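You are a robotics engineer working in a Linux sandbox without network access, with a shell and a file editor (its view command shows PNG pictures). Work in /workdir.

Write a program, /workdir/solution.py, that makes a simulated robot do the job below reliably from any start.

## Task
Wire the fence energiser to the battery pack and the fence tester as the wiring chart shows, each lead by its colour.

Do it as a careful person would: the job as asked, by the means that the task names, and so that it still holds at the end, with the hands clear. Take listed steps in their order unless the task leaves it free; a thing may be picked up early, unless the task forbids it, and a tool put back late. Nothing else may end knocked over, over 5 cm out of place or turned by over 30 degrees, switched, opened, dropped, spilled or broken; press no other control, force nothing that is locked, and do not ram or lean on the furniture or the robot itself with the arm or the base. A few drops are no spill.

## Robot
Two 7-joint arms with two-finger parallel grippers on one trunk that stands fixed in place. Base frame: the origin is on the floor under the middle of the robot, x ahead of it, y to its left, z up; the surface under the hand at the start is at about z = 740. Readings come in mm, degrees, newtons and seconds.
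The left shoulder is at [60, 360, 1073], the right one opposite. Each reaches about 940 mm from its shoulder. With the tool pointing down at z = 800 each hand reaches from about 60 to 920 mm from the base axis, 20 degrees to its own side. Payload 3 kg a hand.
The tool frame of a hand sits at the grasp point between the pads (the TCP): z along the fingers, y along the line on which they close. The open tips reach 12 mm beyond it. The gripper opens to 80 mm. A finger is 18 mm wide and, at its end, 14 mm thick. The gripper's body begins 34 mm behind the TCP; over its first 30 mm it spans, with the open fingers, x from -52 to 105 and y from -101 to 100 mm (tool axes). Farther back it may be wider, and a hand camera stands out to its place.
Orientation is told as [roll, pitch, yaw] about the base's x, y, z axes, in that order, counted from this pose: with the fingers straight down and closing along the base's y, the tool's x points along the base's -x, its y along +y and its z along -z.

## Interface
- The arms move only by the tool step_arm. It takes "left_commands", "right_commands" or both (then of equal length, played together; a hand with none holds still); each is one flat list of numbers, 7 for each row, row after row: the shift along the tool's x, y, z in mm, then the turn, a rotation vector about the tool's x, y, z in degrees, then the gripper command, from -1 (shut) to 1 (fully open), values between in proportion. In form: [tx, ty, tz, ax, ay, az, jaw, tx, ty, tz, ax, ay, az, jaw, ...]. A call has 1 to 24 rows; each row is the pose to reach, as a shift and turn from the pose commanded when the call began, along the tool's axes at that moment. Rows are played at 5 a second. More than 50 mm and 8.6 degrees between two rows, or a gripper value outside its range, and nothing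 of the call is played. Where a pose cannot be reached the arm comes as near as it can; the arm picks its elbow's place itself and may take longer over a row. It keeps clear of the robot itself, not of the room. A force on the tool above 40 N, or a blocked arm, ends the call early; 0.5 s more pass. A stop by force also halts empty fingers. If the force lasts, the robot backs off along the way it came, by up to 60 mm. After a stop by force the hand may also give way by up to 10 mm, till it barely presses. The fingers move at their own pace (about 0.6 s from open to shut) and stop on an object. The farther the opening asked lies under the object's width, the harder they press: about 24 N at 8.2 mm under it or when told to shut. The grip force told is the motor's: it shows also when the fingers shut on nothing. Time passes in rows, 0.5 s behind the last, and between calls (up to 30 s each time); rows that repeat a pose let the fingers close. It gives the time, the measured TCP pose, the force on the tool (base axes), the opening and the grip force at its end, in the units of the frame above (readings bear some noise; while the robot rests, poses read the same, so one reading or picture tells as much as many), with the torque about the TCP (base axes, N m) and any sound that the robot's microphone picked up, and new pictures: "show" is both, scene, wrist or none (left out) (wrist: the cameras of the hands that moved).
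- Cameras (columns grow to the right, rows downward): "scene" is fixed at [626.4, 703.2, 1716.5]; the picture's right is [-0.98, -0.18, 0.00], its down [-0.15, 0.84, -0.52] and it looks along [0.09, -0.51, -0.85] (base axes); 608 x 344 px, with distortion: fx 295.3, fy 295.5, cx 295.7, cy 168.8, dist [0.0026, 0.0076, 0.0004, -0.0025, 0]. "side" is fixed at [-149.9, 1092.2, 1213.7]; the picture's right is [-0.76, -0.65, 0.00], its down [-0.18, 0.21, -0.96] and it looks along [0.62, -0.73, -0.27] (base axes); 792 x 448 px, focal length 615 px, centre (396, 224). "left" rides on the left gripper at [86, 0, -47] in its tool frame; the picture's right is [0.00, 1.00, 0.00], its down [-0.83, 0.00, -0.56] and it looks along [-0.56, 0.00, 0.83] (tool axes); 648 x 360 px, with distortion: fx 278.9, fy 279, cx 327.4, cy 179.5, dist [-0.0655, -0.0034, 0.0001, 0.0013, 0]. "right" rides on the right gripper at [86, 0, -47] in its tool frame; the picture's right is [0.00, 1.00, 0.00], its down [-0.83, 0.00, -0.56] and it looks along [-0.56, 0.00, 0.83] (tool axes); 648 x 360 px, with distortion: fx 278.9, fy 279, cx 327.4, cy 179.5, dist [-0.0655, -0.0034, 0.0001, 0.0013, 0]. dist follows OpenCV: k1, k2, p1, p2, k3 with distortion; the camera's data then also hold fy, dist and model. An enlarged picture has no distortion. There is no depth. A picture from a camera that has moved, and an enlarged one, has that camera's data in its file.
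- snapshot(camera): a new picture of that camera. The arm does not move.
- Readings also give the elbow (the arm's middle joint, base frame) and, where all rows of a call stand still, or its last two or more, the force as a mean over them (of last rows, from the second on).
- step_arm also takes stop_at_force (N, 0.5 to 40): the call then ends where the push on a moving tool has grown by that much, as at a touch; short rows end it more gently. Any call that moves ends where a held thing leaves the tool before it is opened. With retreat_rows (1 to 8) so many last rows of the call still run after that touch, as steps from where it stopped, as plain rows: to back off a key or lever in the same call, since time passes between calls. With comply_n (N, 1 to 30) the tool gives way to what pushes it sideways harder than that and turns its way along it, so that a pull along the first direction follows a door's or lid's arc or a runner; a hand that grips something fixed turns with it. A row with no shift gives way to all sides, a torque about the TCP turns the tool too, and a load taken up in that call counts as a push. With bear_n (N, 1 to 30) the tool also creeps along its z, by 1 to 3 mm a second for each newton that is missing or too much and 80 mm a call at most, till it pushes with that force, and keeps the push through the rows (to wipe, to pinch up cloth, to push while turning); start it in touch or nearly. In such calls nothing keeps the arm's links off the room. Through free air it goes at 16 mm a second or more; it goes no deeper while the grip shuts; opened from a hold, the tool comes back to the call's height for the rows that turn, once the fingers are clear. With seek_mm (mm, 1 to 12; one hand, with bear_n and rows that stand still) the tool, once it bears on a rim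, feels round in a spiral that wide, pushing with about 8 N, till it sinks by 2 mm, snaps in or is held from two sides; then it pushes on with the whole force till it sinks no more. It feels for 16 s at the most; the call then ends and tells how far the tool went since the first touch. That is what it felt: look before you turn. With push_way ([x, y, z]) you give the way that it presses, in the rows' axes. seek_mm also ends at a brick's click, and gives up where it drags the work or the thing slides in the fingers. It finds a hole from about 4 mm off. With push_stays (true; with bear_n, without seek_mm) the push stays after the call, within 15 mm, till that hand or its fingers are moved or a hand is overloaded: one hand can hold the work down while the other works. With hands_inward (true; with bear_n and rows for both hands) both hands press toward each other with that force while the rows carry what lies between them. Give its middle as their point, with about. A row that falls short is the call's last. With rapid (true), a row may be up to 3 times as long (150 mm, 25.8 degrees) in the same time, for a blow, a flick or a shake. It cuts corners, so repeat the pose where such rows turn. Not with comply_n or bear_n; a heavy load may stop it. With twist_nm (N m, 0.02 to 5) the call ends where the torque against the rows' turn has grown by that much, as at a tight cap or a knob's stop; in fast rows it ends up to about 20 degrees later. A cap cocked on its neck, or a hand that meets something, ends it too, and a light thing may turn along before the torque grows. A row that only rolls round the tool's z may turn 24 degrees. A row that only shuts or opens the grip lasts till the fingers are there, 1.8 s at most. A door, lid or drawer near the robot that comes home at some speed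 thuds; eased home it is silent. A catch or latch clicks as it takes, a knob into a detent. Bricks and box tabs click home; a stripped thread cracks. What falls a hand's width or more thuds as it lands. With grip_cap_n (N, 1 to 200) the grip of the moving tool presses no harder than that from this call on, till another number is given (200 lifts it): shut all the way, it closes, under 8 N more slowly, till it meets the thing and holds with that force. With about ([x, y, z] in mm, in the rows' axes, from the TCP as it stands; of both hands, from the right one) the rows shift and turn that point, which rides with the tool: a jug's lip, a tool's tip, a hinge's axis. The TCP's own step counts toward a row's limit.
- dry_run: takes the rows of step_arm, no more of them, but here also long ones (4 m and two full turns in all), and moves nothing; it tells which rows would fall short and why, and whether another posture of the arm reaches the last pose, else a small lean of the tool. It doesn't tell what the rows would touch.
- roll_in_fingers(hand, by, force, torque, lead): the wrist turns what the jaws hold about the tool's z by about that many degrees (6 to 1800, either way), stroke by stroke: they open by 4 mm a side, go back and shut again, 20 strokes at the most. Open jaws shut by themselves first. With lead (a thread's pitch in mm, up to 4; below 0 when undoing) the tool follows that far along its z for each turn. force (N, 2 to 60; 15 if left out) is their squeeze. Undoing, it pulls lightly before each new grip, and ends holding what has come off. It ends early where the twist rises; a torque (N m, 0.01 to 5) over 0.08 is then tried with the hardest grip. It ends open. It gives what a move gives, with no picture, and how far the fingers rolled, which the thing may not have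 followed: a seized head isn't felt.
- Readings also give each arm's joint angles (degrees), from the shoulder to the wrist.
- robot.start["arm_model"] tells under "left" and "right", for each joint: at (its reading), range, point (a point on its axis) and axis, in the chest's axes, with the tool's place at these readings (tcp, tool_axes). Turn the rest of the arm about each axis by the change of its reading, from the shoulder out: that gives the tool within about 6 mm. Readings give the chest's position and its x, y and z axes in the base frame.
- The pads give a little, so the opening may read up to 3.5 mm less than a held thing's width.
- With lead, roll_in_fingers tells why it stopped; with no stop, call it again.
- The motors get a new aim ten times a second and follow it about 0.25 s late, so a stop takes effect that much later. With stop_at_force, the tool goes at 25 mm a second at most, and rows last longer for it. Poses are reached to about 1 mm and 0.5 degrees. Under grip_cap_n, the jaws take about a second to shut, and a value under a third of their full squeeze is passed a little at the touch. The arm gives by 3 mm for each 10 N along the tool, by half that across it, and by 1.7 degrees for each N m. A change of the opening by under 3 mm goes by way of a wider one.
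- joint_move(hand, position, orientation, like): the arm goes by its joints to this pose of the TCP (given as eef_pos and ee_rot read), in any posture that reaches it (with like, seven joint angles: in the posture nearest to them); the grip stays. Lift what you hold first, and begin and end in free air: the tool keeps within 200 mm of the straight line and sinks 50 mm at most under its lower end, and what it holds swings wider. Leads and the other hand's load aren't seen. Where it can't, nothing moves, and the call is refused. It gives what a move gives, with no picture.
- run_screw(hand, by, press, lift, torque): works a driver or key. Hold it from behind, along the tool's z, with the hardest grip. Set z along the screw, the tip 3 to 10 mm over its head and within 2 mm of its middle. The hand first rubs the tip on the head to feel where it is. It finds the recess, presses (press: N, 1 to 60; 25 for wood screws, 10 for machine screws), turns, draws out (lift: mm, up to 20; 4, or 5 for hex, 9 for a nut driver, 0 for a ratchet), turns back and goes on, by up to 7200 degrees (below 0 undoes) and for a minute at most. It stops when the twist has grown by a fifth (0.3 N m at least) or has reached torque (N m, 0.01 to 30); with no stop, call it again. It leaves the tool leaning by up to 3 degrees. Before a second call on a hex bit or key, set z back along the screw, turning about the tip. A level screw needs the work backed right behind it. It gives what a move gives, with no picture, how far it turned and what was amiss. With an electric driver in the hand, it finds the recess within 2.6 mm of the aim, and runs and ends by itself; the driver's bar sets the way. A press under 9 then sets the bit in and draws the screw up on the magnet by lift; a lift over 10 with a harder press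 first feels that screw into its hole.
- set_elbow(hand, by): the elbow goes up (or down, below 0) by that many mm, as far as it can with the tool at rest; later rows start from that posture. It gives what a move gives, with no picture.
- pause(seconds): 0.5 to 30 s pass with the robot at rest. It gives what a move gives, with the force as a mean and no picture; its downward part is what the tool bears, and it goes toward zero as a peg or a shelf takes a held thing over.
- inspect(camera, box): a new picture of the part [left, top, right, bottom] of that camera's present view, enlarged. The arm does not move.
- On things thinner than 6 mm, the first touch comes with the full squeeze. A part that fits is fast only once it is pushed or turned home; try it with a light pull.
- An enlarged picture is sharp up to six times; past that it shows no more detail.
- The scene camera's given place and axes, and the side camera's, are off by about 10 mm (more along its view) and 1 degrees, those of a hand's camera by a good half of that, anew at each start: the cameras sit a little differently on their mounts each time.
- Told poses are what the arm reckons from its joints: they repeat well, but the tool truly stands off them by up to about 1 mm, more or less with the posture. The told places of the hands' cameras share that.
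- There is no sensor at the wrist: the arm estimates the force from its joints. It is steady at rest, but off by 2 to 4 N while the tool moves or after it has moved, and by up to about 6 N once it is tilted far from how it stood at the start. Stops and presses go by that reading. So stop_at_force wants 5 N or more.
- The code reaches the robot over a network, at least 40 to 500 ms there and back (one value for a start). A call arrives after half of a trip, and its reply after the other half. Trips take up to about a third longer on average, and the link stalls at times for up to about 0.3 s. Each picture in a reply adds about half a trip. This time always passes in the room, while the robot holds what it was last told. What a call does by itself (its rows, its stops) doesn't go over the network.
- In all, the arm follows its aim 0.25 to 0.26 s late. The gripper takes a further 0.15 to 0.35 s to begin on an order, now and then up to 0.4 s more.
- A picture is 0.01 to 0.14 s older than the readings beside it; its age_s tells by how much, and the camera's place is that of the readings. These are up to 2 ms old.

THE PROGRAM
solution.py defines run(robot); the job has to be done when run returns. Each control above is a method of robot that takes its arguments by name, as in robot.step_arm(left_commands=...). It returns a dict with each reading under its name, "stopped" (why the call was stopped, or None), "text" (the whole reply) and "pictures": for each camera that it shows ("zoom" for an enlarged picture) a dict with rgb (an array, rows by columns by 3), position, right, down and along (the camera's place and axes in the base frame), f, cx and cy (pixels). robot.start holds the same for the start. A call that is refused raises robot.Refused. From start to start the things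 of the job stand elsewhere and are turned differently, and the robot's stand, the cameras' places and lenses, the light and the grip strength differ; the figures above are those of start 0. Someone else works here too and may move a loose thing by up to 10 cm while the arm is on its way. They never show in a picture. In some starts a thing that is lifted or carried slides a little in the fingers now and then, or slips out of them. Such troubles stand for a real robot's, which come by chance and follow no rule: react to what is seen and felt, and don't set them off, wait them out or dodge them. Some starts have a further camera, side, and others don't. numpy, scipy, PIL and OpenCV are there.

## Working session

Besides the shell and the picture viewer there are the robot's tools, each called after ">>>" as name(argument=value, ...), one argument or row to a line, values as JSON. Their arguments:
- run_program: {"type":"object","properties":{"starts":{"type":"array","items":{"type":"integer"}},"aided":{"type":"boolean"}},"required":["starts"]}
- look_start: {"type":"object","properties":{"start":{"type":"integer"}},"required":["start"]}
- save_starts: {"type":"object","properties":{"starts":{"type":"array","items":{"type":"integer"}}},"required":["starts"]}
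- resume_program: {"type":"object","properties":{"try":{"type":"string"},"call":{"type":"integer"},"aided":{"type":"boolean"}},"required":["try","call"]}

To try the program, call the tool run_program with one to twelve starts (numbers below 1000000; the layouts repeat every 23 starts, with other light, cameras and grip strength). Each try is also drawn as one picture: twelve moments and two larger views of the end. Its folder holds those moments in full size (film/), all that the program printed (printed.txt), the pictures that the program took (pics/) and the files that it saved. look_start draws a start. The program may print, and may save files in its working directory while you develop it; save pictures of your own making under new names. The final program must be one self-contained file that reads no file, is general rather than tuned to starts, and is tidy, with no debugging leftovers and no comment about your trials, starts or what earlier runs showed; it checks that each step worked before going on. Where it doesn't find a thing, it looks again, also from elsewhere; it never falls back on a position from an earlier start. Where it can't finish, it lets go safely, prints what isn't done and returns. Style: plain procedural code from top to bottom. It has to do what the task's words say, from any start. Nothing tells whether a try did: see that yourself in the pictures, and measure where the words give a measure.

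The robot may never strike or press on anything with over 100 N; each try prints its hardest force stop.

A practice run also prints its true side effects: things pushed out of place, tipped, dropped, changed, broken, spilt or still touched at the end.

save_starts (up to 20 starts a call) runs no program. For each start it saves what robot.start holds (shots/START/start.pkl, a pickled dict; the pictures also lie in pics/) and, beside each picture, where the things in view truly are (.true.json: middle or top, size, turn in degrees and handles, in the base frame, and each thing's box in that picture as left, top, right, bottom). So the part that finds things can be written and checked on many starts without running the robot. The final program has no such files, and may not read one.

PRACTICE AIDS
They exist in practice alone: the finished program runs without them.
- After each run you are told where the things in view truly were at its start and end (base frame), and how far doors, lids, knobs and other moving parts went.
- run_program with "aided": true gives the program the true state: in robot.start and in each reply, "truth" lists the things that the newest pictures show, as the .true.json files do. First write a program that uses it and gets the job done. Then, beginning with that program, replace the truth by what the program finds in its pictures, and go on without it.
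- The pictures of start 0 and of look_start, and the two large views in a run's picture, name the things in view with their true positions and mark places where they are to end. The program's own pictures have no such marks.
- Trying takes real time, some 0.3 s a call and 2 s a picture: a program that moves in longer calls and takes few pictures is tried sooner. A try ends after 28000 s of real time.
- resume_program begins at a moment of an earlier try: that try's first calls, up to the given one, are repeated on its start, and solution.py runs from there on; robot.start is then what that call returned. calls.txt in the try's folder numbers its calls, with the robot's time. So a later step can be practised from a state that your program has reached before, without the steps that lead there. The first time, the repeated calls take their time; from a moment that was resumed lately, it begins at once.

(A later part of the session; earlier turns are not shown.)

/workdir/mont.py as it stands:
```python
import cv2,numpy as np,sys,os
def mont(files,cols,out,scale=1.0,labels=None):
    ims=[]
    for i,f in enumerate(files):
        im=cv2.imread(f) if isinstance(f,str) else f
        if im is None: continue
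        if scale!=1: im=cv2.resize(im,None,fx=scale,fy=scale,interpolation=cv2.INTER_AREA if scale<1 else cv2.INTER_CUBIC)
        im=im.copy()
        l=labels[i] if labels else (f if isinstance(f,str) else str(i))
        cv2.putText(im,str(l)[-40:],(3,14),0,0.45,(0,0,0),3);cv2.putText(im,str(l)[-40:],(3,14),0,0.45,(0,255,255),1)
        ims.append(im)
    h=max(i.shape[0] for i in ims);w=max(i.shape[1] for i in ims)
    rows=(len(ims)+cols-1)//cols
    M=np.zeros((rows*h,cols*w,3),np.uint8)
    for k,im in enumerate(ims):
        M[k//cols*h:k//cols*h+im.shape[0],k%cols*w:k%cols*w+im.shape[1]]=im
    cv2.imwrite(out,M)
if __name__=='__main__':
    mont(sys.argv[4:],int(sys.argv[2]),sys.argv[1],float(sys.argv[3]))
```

View /workdir/v/a.png

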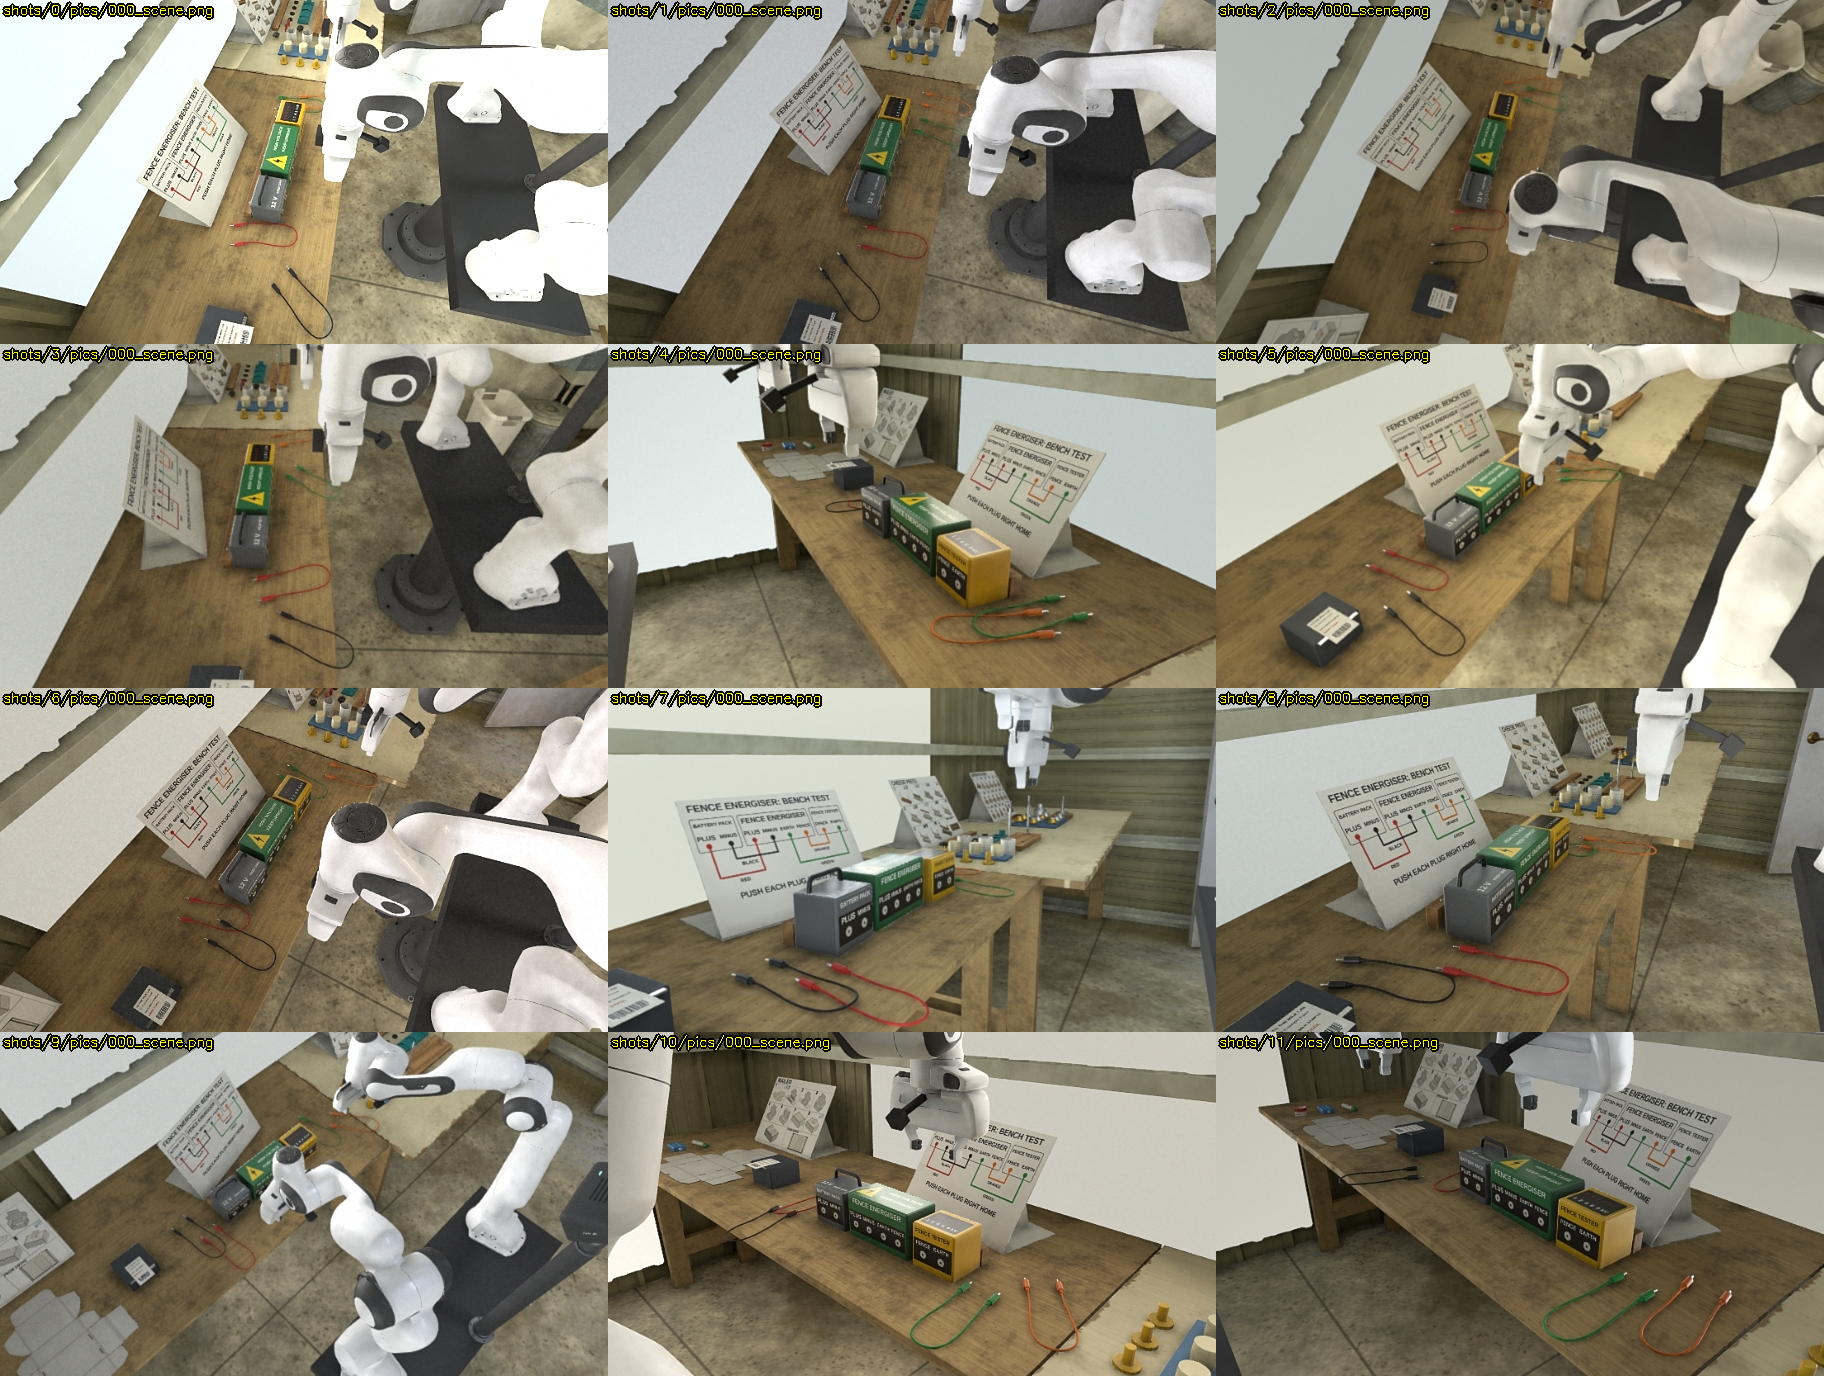

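View /workdir/v/c.png

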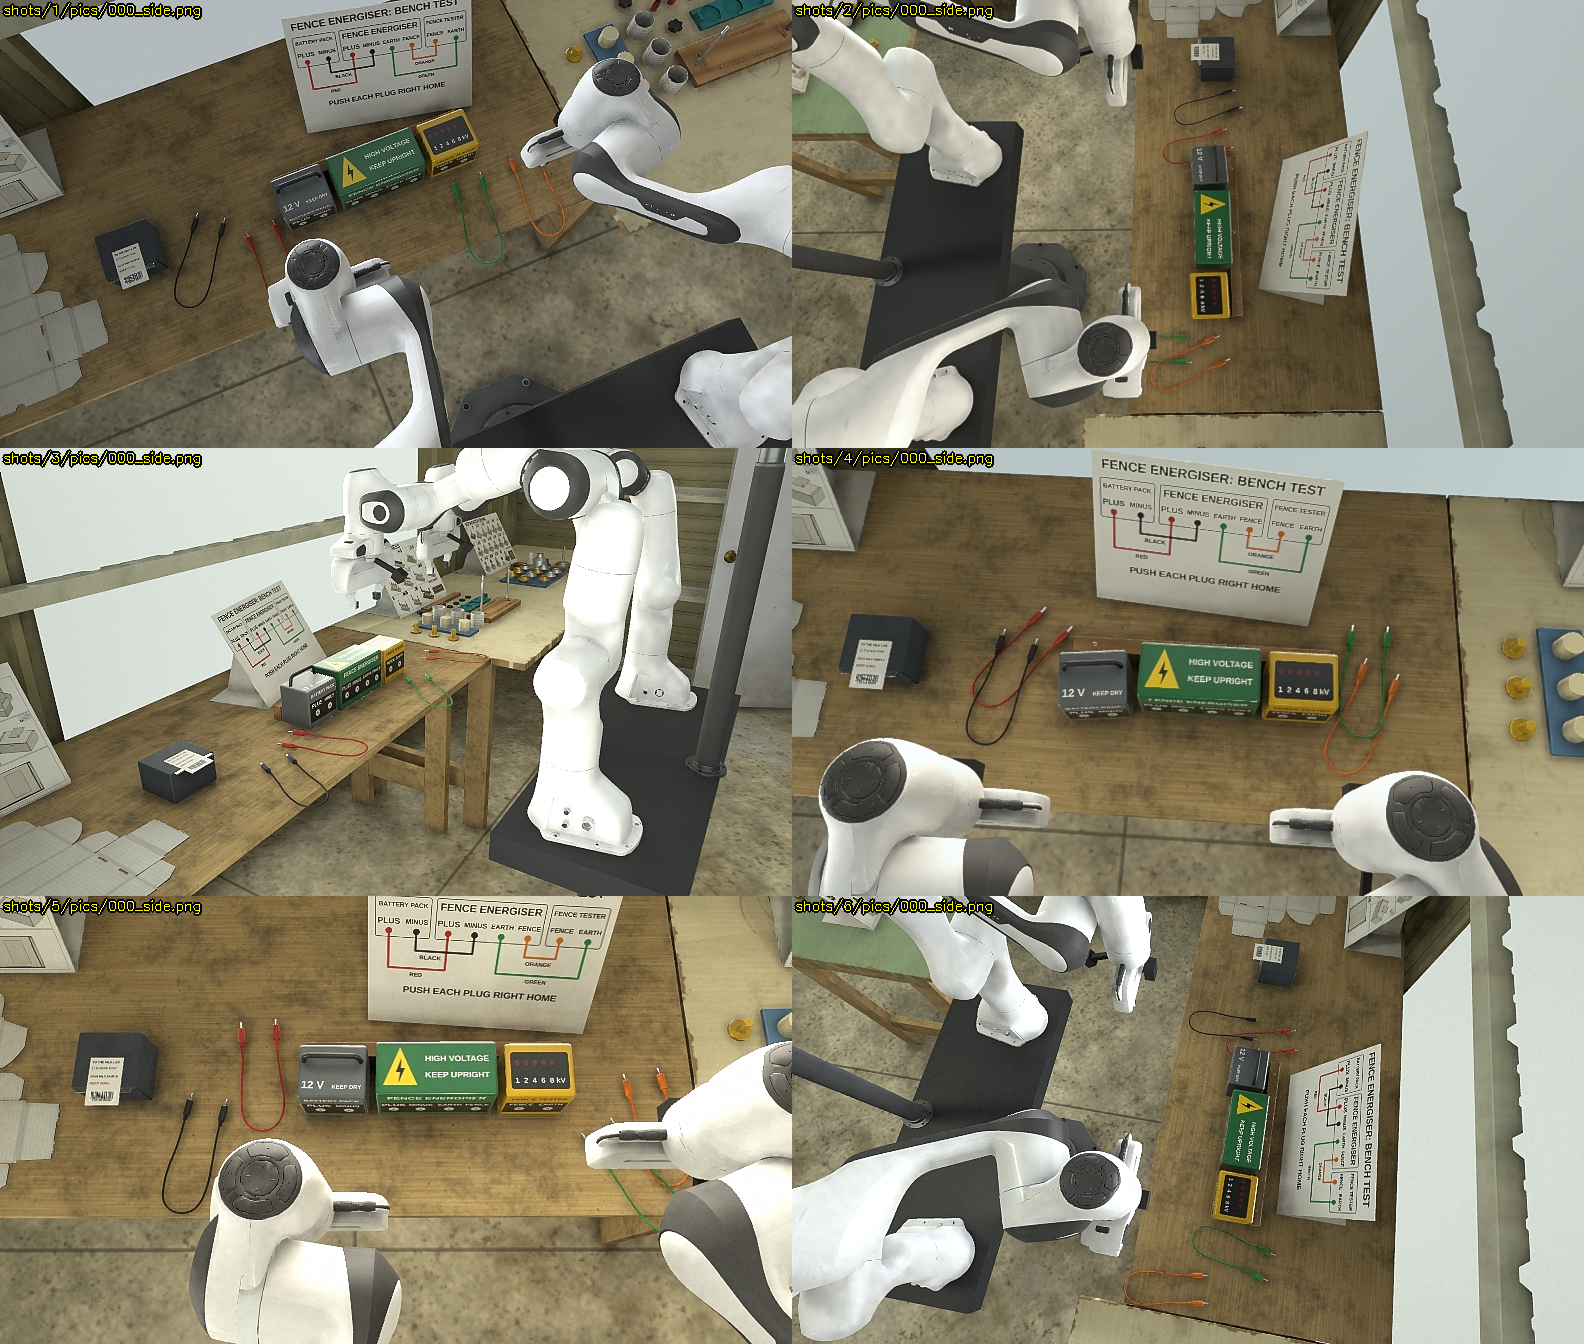

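View /workdir/v/b.png

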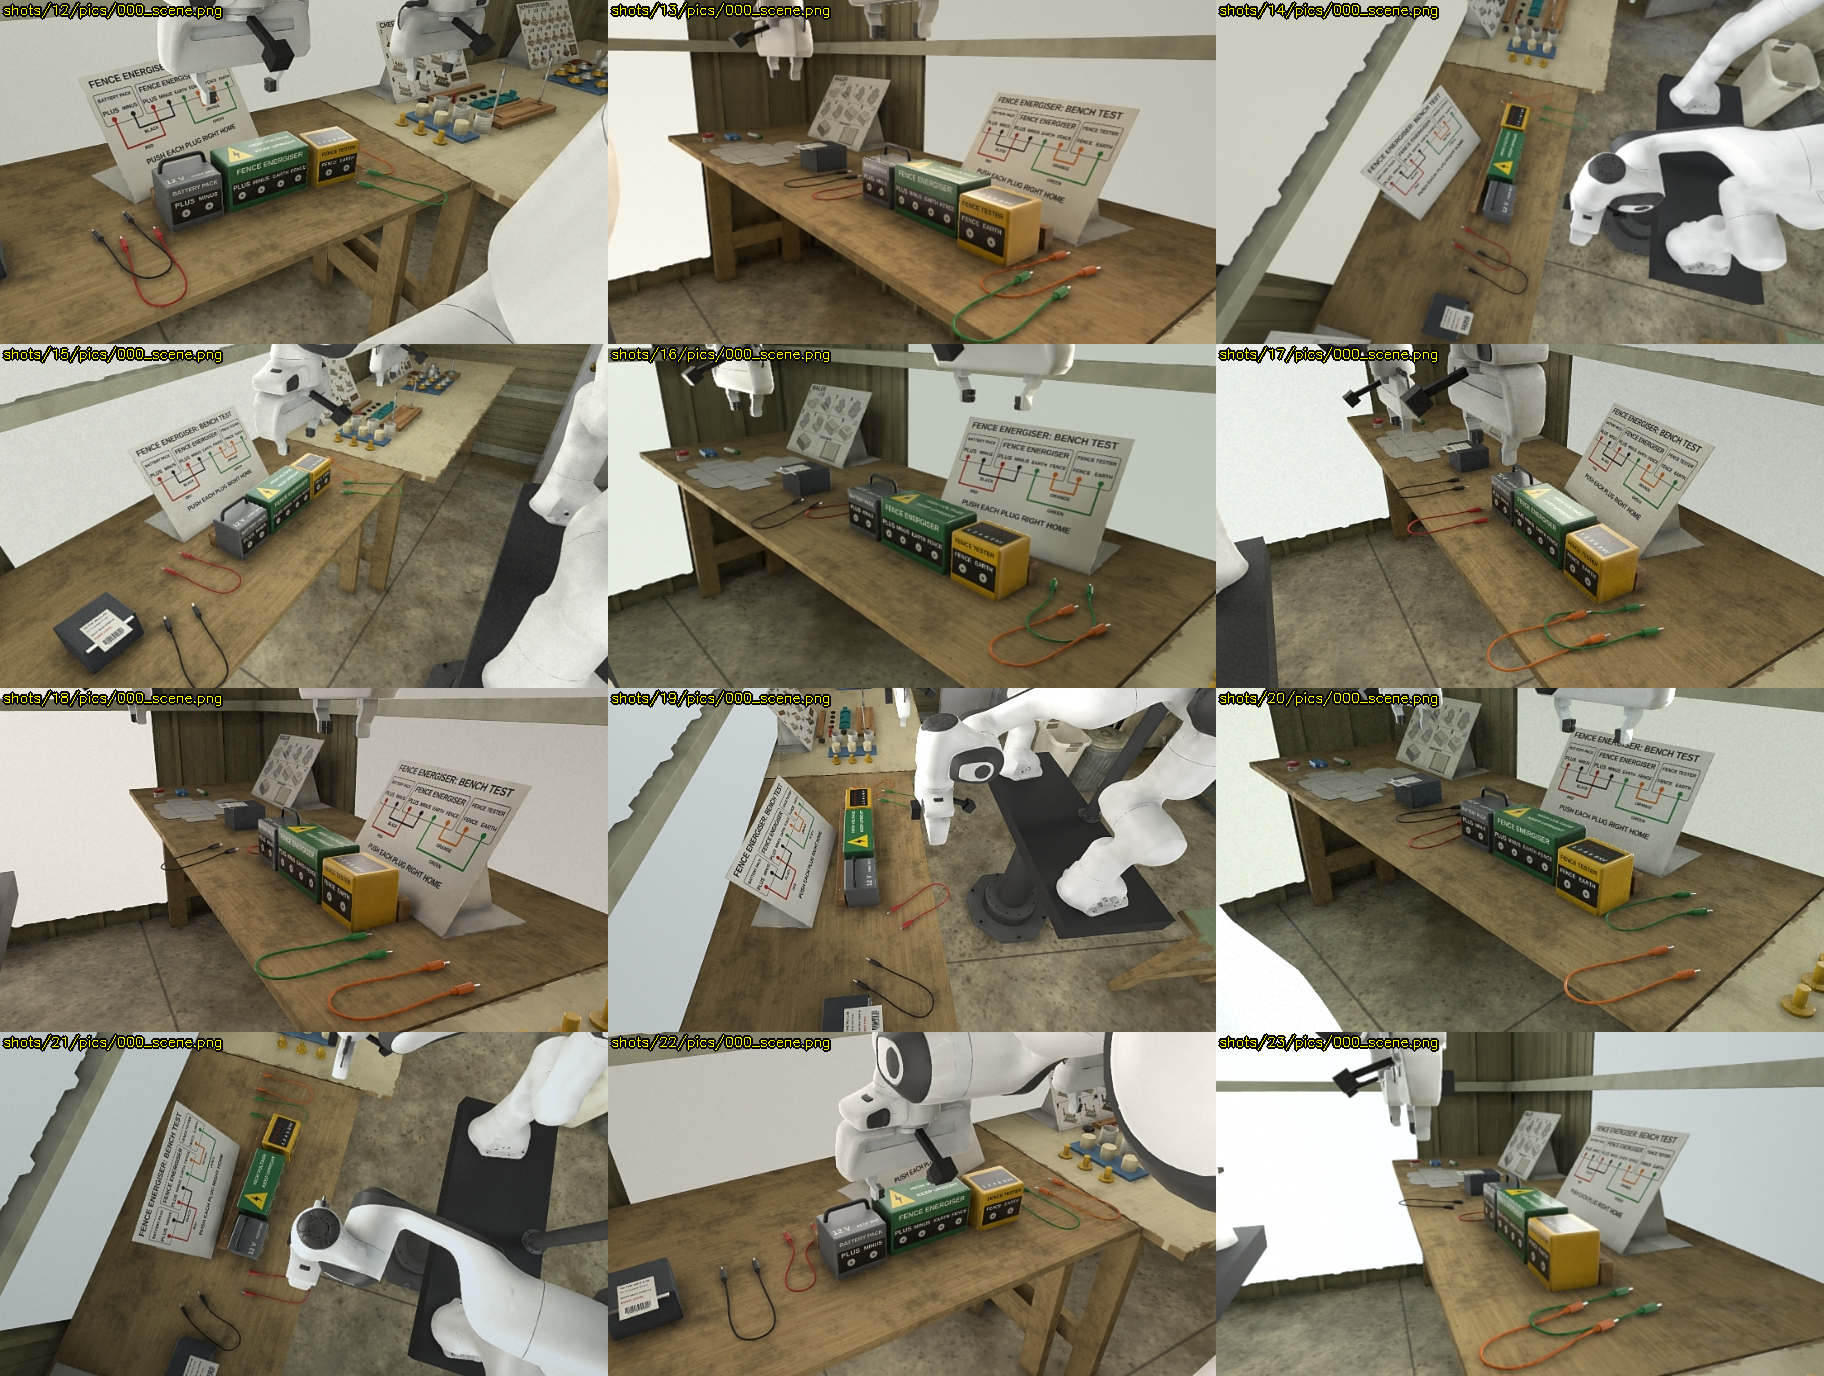

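>>> look_start(
  start=18,
)

```text
time: 0.0
left_eef_pos: [462.4, 276.8, 1108.2]
left_ee_rot: [0.0, 0.0, 0.0]
left_contact_force: [0.0, 0.0, 0.0]
left_wrist_torque: [0.0, 0.0, 0.0]
left_width: 79.9
left_finger_force: 0.0
left_joint angles: [4.6, -25.7, 6.3, 139.2, 3.0, 66.5, 9.1]
left_elbow: [-4.0, 356.0, 1393.1]
right_eef_pos: [656.0, -233.7, 1109.0]
right_ee_rot: [0.0, 0.0, 0.0]
right_contact_force: [0.0, 0.0, 0.0]
right_wrist_torque: [0.0, 0.0, 0.0]
right_width: 79.9
right_finger_force: 0.2
right_joint angles: [7.4, 9.4, 5.0, 100.9, -0.9, 69.7, 12.6]
right_elbow: [189.9, -336.1, 1371.1]
chest position: [0.1, -0.2, 1073.1]
chest axes: [[1.0, -0.0004, 0.0], [0.0004, 1.0, 0.0], [0.0, 0.0, 1.0]]
pictures: runs/003_start18/pics/000_scene.png, runs/003_start18/pics/000_right.png, runs/003_start18/pics/000_left.png, runs/003_start18/pics/000_side.png
```

```bash
cd /workdir; mkdir -p dev; cat > dev/base.py <<'E'
import math, json, pickle
import cv2
import numpy as np
from scipy.spatial.transform import Rotation as Rot

DOWN = np.diag([-1.0, 1.0, -1.0])
S = {}

def note(r):
    S['r'] = r
    return r

def pose(hand):
    r = S['r']
    return np.array(r[hand + '_eef_pos'], float), Rot.from_euler('xyz', r[hand + '_ee_rot'], degrees=True).as_matrix() @ DOWN

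def ori(yaw, tilt, roll=0.0):
    return Rot.from_euler('ZYX', [yaw, -tilt, roll], degrees=True).as_matrix() @ DOWN

def rows_to(hand, p, R, jaw, step=45.0, turn=8.0):
    p0, R0 = pose(hand)
    d = R0.T @ (np.asarray(p, float) - p0)
    w = Rot.from_matrix(R0.T @ R).as_rotvec(degrees=True)
    n = max(1, math.ceil(np.linalg.norm(d) / step), math.ceil(np.linalg.norm(w) / turn))
    return [[*(d * k / n), *(w * k / n), jaw / 40 - 1] for k in range(1, n + 1)]

def move(robot, hand, p, R=None, jaw=None, step=45.0, hold=0, **kw):
    if R is None: R = pose(hand)[1]
    if jaw is not None: S[hand + 'jaw'] = jaw
    jaw = S.get(hand + 'jaw', 80)
    while True:
        rows = rows_to(hand, p, R, jaw, step)
        rows += [rows[-1]] * hold
        r = note(robot.step_arm(**{hand + '_commands': [float(v) for row in rows[:24] for v in row]}, **kw))
        if len(rows) <= 24 or r['stopped']:
            break
    print(hand, 't', r['time'], 'to', np.round(p, 1), 'at', r[hand + '_eef_pos'], r[hand + '_ee_rot'], 'F', r[hand + '_contact_force'], 'w', r[hand + '_width'], r[hand+'_finger_force'], r['stopped'], r[hand + '_joint angles'])
    return r
E
cat > dev/e1.py <<'E'
def run(robot):
    note(robot.start)
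    print(robot.start.get('truth'))
    move(robot,'left',[640,280,900],ori(0,35))
    r=move(robot,'left',[660,280,830],ori(0,40),show='wrist')
    print(r['text']); print(r.keys()); print(r.get('truth'))
    r=robot.inspect(camera='left',box=[224,150,424,350]); print(r['text'], {k:v for k,v in r['pictures']['zoom'].items() if k!='rgb'}, r['pictures']['zoom']['rgb'].shape)
    r=robot.inspect(camera='left',box=[0,0,648,360]); print(r['text'], {k:v for k,v in r['pictures']['zoom'].items() if k!='rgb'}, r['pictures']['zoom']['rgb'].shape)
    r=move(robot,'left',[660,100,830],ori(0,40),show='wrist')
    r=robot.inspect(camera='left',box=[0,0,648,360])
    r=move(robot,'left',[660,200,950],ori(0,0))
    # other hand looks at this one from the side
    r=move(robot,'right',[660,-150,1000],ori(90,50),show='wrist')
    r=robot.inspect(camera='right',box=[0,0,648,360])
    r=move(robot,'left',[870,440,950],ori(0,0),show='wrist')
    r=move(robot,'left',[866,436,850],ori(20,0),show='wrist')
    r=robot.inspect(camera='left',box=[0,0,648,360])
    r=move(robot,'left',[716,546,850],ori(-37,0),show='wrist')
    r=move(robot,'left',[716,546,790],ori(-37,0),show='wrist')
    r=move(robot,'left',[716,546,790],ori(53,0),show='wrist')
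    r=robot.inspect(camera='left',box=[0,0,648,360])
    print(r.get('truth'))
E
cat dev/base.py dev/e1.py > solution.py
```

```text
(no output)
```

>>> run_program(
  starts=[0],
  aided=true,
)

```text
start 0: the program ran to its end; ended at 23 s after 16 calls; force stops 0; side effects: none; picture: runs/004_start0/film.png
truly, at the start (base frame, mm): red lead middle [761.0, 380.0, 743.0]; red plug middle [866.0, 436.0, 746.0], turned -70.0 degrees; red plug middle [889.0, 372.0, 746.0], turned -70.0 degrees; black lead middle [601.0, 591.0, 743.0]; black plug middle [716.0, 546.0, 746.0], turned -127.0 degrees; black plug middle [675.0, 491.0, 746.0], turned -127.0 degrees; green lead middle [752.0, -232.0, 744.0]; green plug middle [865.0, -185.0, 746.0], turned -81.0 degrees; green plug middle [876.0, -252.0, 746.0], turned -81.0 degrees; orange lead middle [657.0, -276.0, 743.0]; orange plug middle [762.0, -210.0, 746.0], turned -74.0 degrees; orange plug middle [781.0, -275.0, 746.0], turned -74.0 degrees; fence tester middle [795.0, -80.0, 795.0], turned -90.0 degrees; battery pack middle [795.0, 280.0, 811.0], turned -90.0 degrees; fence energiser middle [795.0, 100.0, 800.0], turned -90.0 degrees
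truly, at the end (base frame, mm): red lead middle [761.0, 380.0, 743.0]; red plug middle [866.0, 436.0, 746.0], turned -70.0 degrees; red plug middle [889.0, 372.0, 746.0], turned -70.0 degrees; black lead middle [601.0, 591.0, 743.0]; black plug middle [716.0, 546.0, 746.0], turned -127.0 degrees; black plug middle [675.0, 491.0, 746.0], turned -127.0 degrees; green lead middle [752.0, -232.0, 744.0]; green plug middle [876.0, -252.0, 746.0], turned -81.0 degrees; orange lead middle [657.0, -276.0, 743.0]; orange plug middle [762.0, -210.0, 746.0], turned -74.0 degrees; orange plug middle [781.0, -275.0, 746.0], turned -74.0 degrees; label middle [788.0, 695.0, 815.0], turned -90.0 degrees; label feeder middle [826.0, 695.0, 777.0], turned -90.0 degrees; fence tester middle [795.0, -80.0, 795.0], turned -90.0 degrees; battery pack middle [795.0, 280.0, 811.0], turned -90.0 degrees; fence energiser middle [795.0, 100.0, 800.0], turned -90.0 degrees
 1.4, -1.2] w 80.0 0.0 None [-6.9, 46.0, -10.1, 94.1, 11.2, 41.0, 30.4]
[{'name': 'red lead', 'centre': [761.0, 380.0, 743.0], 'corners': [[693.0, 352.0, 742.0], [865.0, 364.0, 746.0], [842.0, 428.0, 746.0], [690.0, 400.0, 742.0]], 'top_z': 746.0}, {'name': 'red plug', 'centre': [866.0, 436.0, 746.0], 'size': [13.0, 13.0, 54.0], 'yaw': -70.0, 'tilt': 90, 'foot_top_z': [740.0, 753.0]}, {'name': 'red plug', 'centre': [889.0, 372.0, 746.0], 'size': [13.0, 13.0, 54.0], 'yaw': -70.0, 'tilt': 90, 'foot_top_z': [740.0, 753.0]}, {'name': 'black lead', 'centre': [601.0, 591.0, 743.0], 'corners': [[655.0, 507.0, 746.0], [696.0, 561.0, 746.0], [561.0, 652.0, 742.0], [531.0, 608.0, 742.0]], 'top_z': 746.0}, {'name': 'black plug', 'centre': [716.0, 546.0, 746.0], 'size': [13.0, 13.0, 54.0], 'yaw': -127.0, 'tilt': 90, 'foot_top_z': [740.0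, 753.0]}, {'name': 'black plug', 'centre': [675.0, 491.0, 746.0], 'size': [13.0, 13.0, 54.0], 'yaw': -127.0, 'tilt': 90, 'foot_top_z': [740.0, 753.0]}, {'name': 'green lead', 'centre': [752.0, -232.0, 744.0], 'corners': [[687.0, -263.0, 744.0], [851.0, -256.0, 746.0], [840.0, -189.0, 746.0], [682.0, -211.0, 745.0]], 'top_z': 746.0}, {'name': 'green plug', 'centre': [876.0, -252.0, 746.0], 'size': [13.0, 13.0, 54.0], 'yaw': -81.0, 'tilt': 90, 'foot_top_z': [740.0, 753.0]}, {'name': 'orange lead', 'centre': [657.0, -276.0, 743.0], 'corners': [[602.0, -321.0, 742.0], [757.0, -282.0, 746.0], [738.0, -217.0, 746.0], [584.0, -272.0, 742.0]], 'top_z': 746.0}, {'name': 'orange plug', 'centre': [762.0, -210.0, 746.0], 'size': [13.0, 13.0, 54.0], 'yaw': -74.0, 'tilt': 90, 'foot_top_z': [740.0, 753.0]}, {'name': 'orange plug', 'centre': [781.0, -275.0, 746.0], 'size': [13.0, 13.0, 54.0], 'yaw': -74.0, 'tilt': 90, 'foot_top_z': [740.0, 753.0]}, {'name': 'label', 'centre': [788.0, 695.0, 815.0], 'size': [60.0, 90.0, 0.0], 'yaw': -90.0, 'tilt': 0, 'foot_top_z': [814.0, 816.0]}, {'name': 'label feeder', 'centre': [826.0, 695.0, 777.0], 'size': [120.0, 118.0, 75.0], 'yaw': -90.0, 'tilt': 0, 'foot_top_z': [740.0, 815.0]}, {'name': 'fence tester', 'centre': [795.0, -80.0, 795.0], 'size': [120.0, 100.0, 110.0], 'yaw': -90.0, 'tilt': 0, 'foot_top_z': [740.0, 850.0]}, {'name': 'battery pack', 'centre': [795.0, 280.0, 811.0], 'size': [120.0, 100.0, 143.0], 'yaw': -90.0, 'tilt': 0, 'foot_top_z': [740.0, 883.0]}, {'name': 'fence energiser', 'centre': [795.0, 100.0, 800.0], 'size': [210.0, 100.0, 120.0], 'yaw': -90.0, 'tilt': 0, 'foot_top_z': [740.0, 860.0]}]
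```

```bash
cd /workdir; ls -R runs/004_start0; cut -c1-600 runs/004_start0/printed.txt; cat runs/004_start0/calls.txt | cut -c1-200
```

```text
runs/004_start0:
calls.txt
film
film.png
pics
printed.txt
solution.py

runs/004_start0/film:
00_0s.png
01_0s.png
02_5s.png
03_5s.png
04_5s.png
05_11s.png
06_11s.png
07_18s.png
08_18s.png
09_18s.png
10_23s.png
11_23s.png

runs/004_start0/pics:
000_left.json
000_left.png
000_right.json
000_right.png
000_scene.json
000_scene.png
000_side.json
000_side.png
002_left.json
002_left.png
003_zoom.json
003_zoom.png
004_zoom.json
004_zoom.png
005_left.json
005_left.png
007_zoom.json
007_zoom.png
009_right.json
009_right.png
011_zoom.json
011_zoom.png
012_left.json
012_left.png
013_left.json
013_left.png
014_zoom.json
014_zoom.png
015_left.json
015_left.png
017_left.json
017_left.png
018_left.json
018_left.png
019_zoom.json
019_zoom.png
[{'name': 'red lead', 'centre': [761.0, 380.0, 743.0], 'corners': [[693.0, 352.0, 742.0], [865.0, 364.0, 746.0], [842.0, 428.0, 746.0], [690.0, 400.0, 742.0]], 'top_z': 746.0}, {'name': 'red plug', 'centre': [866.0, 436.0, 746.0], 'size': [13.0, 13.0, 54.0], 'yaw': -70.0, 'tilt': 90, 'foot_top_z': [740.0, 753.0]}, {'name': 'red plug', 'centre': [889.0, 372.0, 746.0], 'size': [13.0, 13.0, 54.0], 'yaw': -70.0, 'tilt': 90, 'foot_top_z': [740.0, 753.0]}, {'name': 'black lead', 'centre': [601.0, 591.0, 743.0], 'corners': [[655.0, 507.0, 746.0], [696.0, 561.0, 746.0], [561.0, 652.0, 742.0], [531.0, 
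left t 2.2 to [640 280 900] at [640.2, 279.8, 899.9] [-0.2, -34.8, -0.1] F [0.6, 0.6, -1.1] w 80.0 0.0 None [35.7, 21.9, -35.6, 135.8, -45.6, -13.0, 53.8]
left t 3.3 to [660 280 830] at [659.6, 280.8, 830.9] [0.0, -40.0, 0.2] F [-0.3, 0.3, 0.3] w 80.0 0.1 None [45.9, 43.5, -45.4, 131.1, -33.7, -30.4, 56.4]
time: 3.3
left_eef_pos: [659.6, 280.8, 830.9]
left_ee_rot: [0.0, -40.0, 0.2]
left_contact_force: [-0.3, 0.3, 0.3]
left_wrist_torque: [0.09, 0.04, 0.01]
left_width: 80.0
left_finger_force: 0.1
left_joint angles: [45.9, 43.5, -45.4, 131.1, -33.7, -30.4, 56.4]
left_elbow: [282.9, 215.0, 1262.0]
right_eef_pos: [650.4, -107.9, 1134.5]
right_ee_rot: [0.0, 0.0, -0.1]
right_contact_force: [0.9, 1.7, 0.7]
right_wrist_torque: [-0.16, 0.14, -0.14]
right_width: 80.0
right_finger_force: 0.1
right_joint angles: [17.9, 15.1, 6.0, 89.3, -1.6, 75.6, 24.2]
right_elbow: [211.0, -301.9, 1356.9]
left joints allow a turn about the tool's z of: [270.0, -150.0]
chest position: [-0.2, 0.1, 1073.0]
chest axes: [[1.0, 0.0001, 0.0002], [-0.0001, 1.0, 0.0], [-0.0002, 0.0, 1.0]]
dict_keys(['stopped', 'text', 'time', 'left_eef_pos', 'left_ee_rot', 'left_contact_force', 'left_wrist_torque', 'left_width', 'left_finger_force', 'left_joint angles', 'left_elbow', 'right_eef_pos', 'right_ee_rot', 'right_contact_force', 'right_wrist_torque', 'right_width', 'right_finger_force', 'right_joint angles', 'right_elbow', "left joints allow a turn about the tool's z of", 'chest position', 'chest axes', 'truth', 'pictures'])
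[{'name': 'red lead', 'centre': [761.0, 380.0, 743.0], 'corners': [[693.0, 352.0, 742.0], [865.0, 364.0, 746.0], [842.0, 428.0, 746.0], [690.0, 400.0, 742.0]], 'top_z': 746.0}, {'name': 'red plug', 'centre': [866.0, 436.0, 746.0], 'size': [13.0, 13.0, 54.0], 'yaw': -70.0, 'tilt': 90, 'foot_top_z': [740.0, 753.0]}, {'name': 'red plug', 'centre': [889.0, 372.0, 746.0], 'size': [13.0, 13.0, 54.0], 'yaw': -70.0, 'tilt': 90, 'foot_top_z': [740.0, 753.0]}, {'name': 'black lead', 'centre': [601.0, 591.0, 743.0], 'corners': [[655.0, 507.0, 746.0], [696.0, 561.0, 746.0], [561.0, 652.0, 742.0], [531.0, 
1.73 times; it has an f, cx and cy of its own {'position': array([563.5, 280.2, 811.5]), 'right': array([-0.0043,  1.    ,  0.0012]), 'down': array([ 0.2708, -0.    ,  0.9627]), 'along': array([ 0.9627,  0.0044, -0.2708]), 'f': 483.8, 'cx': 330.7, 'cy': 51.8, 'age_s': 0.046} (359, 648, 3)
0.75 times; it has an f, cx and cy of its own {'position': array([563.5, 280.2, 811.5]), 'right': array([-0.0041,  1.    ,  0.0015]), 'down': array([ 2.701e-01, -4.000e-04,  9.628e-01]), 'along': array([ 0.9628,  0.0044, -0.2701]), 'f': 209.8, 'cx': 338.5, 'cy': 179.0, 'age_s': 0.018} (359, 648, 3)
left t 5.5 to [660 100 830] at [660.8, 99.6, 828.7] [0.3, -40.0, 0.2] F [2.0, 0.0, 1.0] w 80.0 0.0 None [63.4, 45.9, -42.3, 122.5, -18.2, -13.7, 59.0]
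left t 7.8 to [660 200 950] at [659.3, 200.4, 950.1] [0.0, -0.3, -0.4] F [-0.3, -0.7, -1.1] w 80.0 0.1 None [11.0, 19.9, 4.2, 110.5, -1.9, 49.4, 15.8]
right t 11.1 to [ 660 -150 1000] at [659.9, -149.7, 1000.6] [-0.3, -50.3, 90.1] F [0.3, -1.5, 3.6] w 80.0 0.0 None [-6.3, 19.3, 16.5, 111.4, 56.5, 56.5, -116.7]
left t 13.8 to [870 440 950] at [859.4, 428.9, 948.5] [-0.1, 0.0, -0.1] F [-0.4, 1.5, -0.8] w 80.0 0.0 None [-5.0, 68.7, 0.2, 27.0, 0.0, 84.4, -5.0]
left t 15.3 to [866 436 850] at [863.2, 436.0, 850.2] [-0.1, 0.2, 20.0] F [-0.6, 0.0, -0.1] w 80.0 0.1 None [-5.2, 76.3, -1.0, 27.4, 1.1, 76.5, 14.3]
left t 18.2 to [716 546 850] at [717.3, 545.0, 850.3] [0.4, 0.1, -36.8] F [1.2, -1.2, -1.5] w 80.0 0.0 None [-22.2, 39.1, 7.5, 95.6, -7.1, 45.5, -48.2]
left t 19.4 to [716 546 790] at [716.8, 545.6, 790.8] [-0.2, 0.0, -36.7] F [-0.9, -1.5, 1.3] w 80.0 0.0 None [-22.0, 45.7, 7.0, 93.9, -7.5, 41.0, -48.2]
left t 22.5 to [716 546 790] at [715.5, 546.7, 789.4] [0.1, 0.2, 52.9] F [-1.2, 1.4, -1.2] w 80.0 0.0 None [-6.9, 46.0, -10.1, 94.1, 11.2, 41.0, 30.4]
[{'name': 'red lead', 'centre': [761.0, 380.0, 743.0], 'corners': [[693.0, 352.0, 742.0], [865.0, 364.0, 746.0], [842.0, 428.0, 746.0], [690.0, 400.0, 742.0]], 'top_z': 746.0}, {'name': 'red plug', 'centre': [866.0, 436.0, 746.0], 'size': [13.0, 13.0, 54.0], 'yaw': -70.0, 'tilt': 90, 'foot_top_z': [740.0, 753.0]}, {'name': 'red plug', 'centre': [889.0, 372.0, 746.0], 'size': [13.0, 13.0, 54.0], 'yaw': -70.0, 'tilt': 90, 'foot_top_z': [740.0, 753.0]}, {'name': 'black lead', 'centre': [601.0, 591.0, 743.0], 'corners': [[655.0, 507.0, 746.0], [696.0, 561.0, 746.0], [561.0, 652.0, 742.0], [531.0, 
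1 2.2 s step_arm
2 3.3 s step_arm
3 3.5 s inspect
4 3.7 s inspect
5 5.5 s step_arm
6 5.7 s inspect
7 7.8 s step_arm
8 11.1 s step_arm
9 11.3 s inspect
10 13.8 s step_arm
11 15.3 s step_arm
12 15.6 s inspect
13 18.2 s step_arm
14 19.4 s step_arm
15 22.5 s step_arm
16 22.7 s inspect
```

View /workdir/runs/004_start0/film.png

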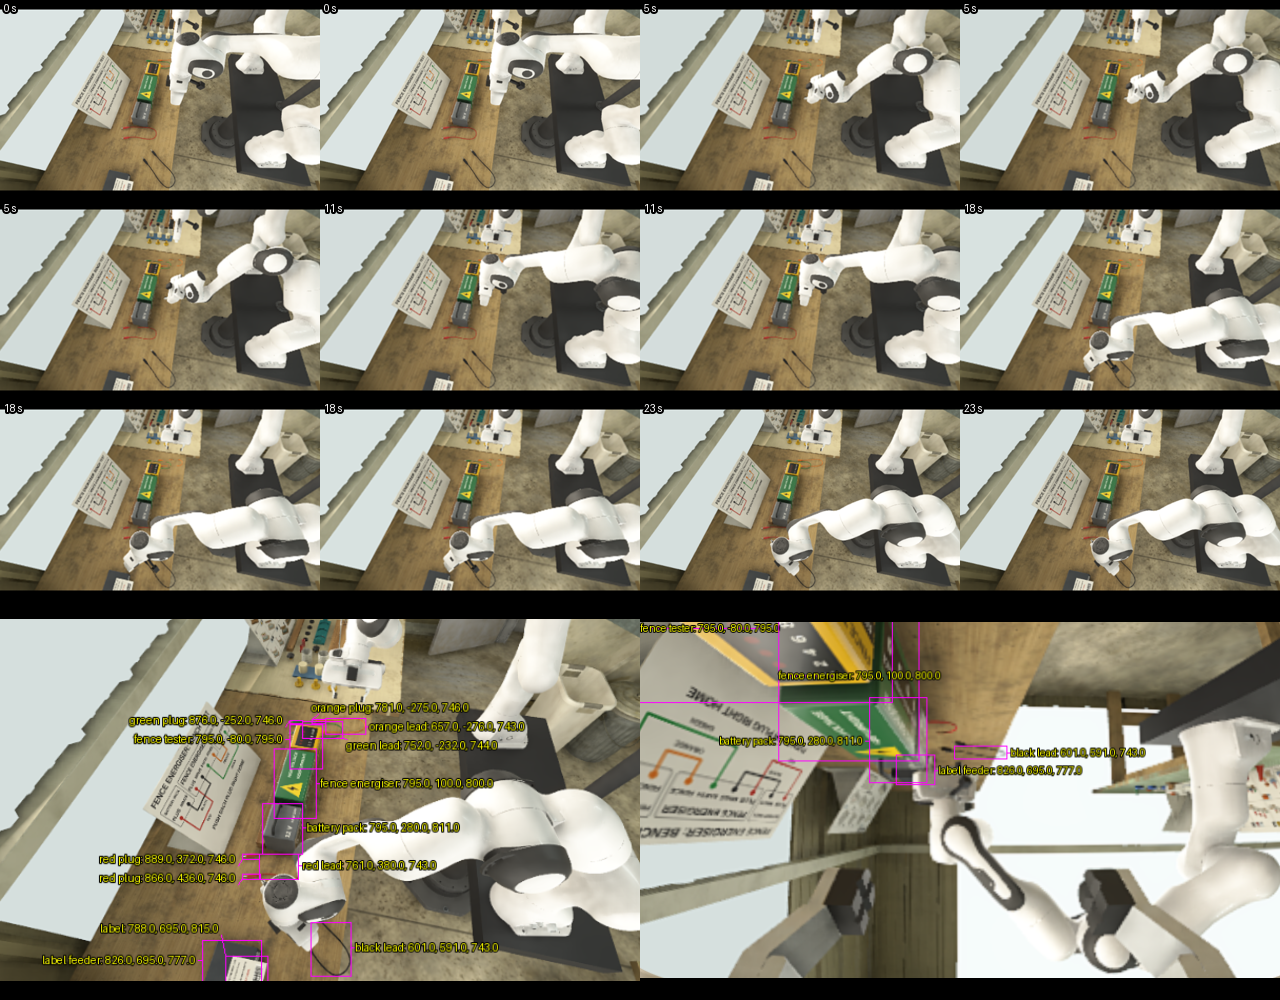

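```bash
cd /workdir; P=runs/004_start0/pics; python mont.py v/a.png 3 1 $P/002_left.png $P/004_zoom.png $P/005_left.png $P/009_right.png $P/012_left.png $P/013_left.png $P/015_left.png $P/017_left.png $P/018_left.png
```

```text
(no output)
```

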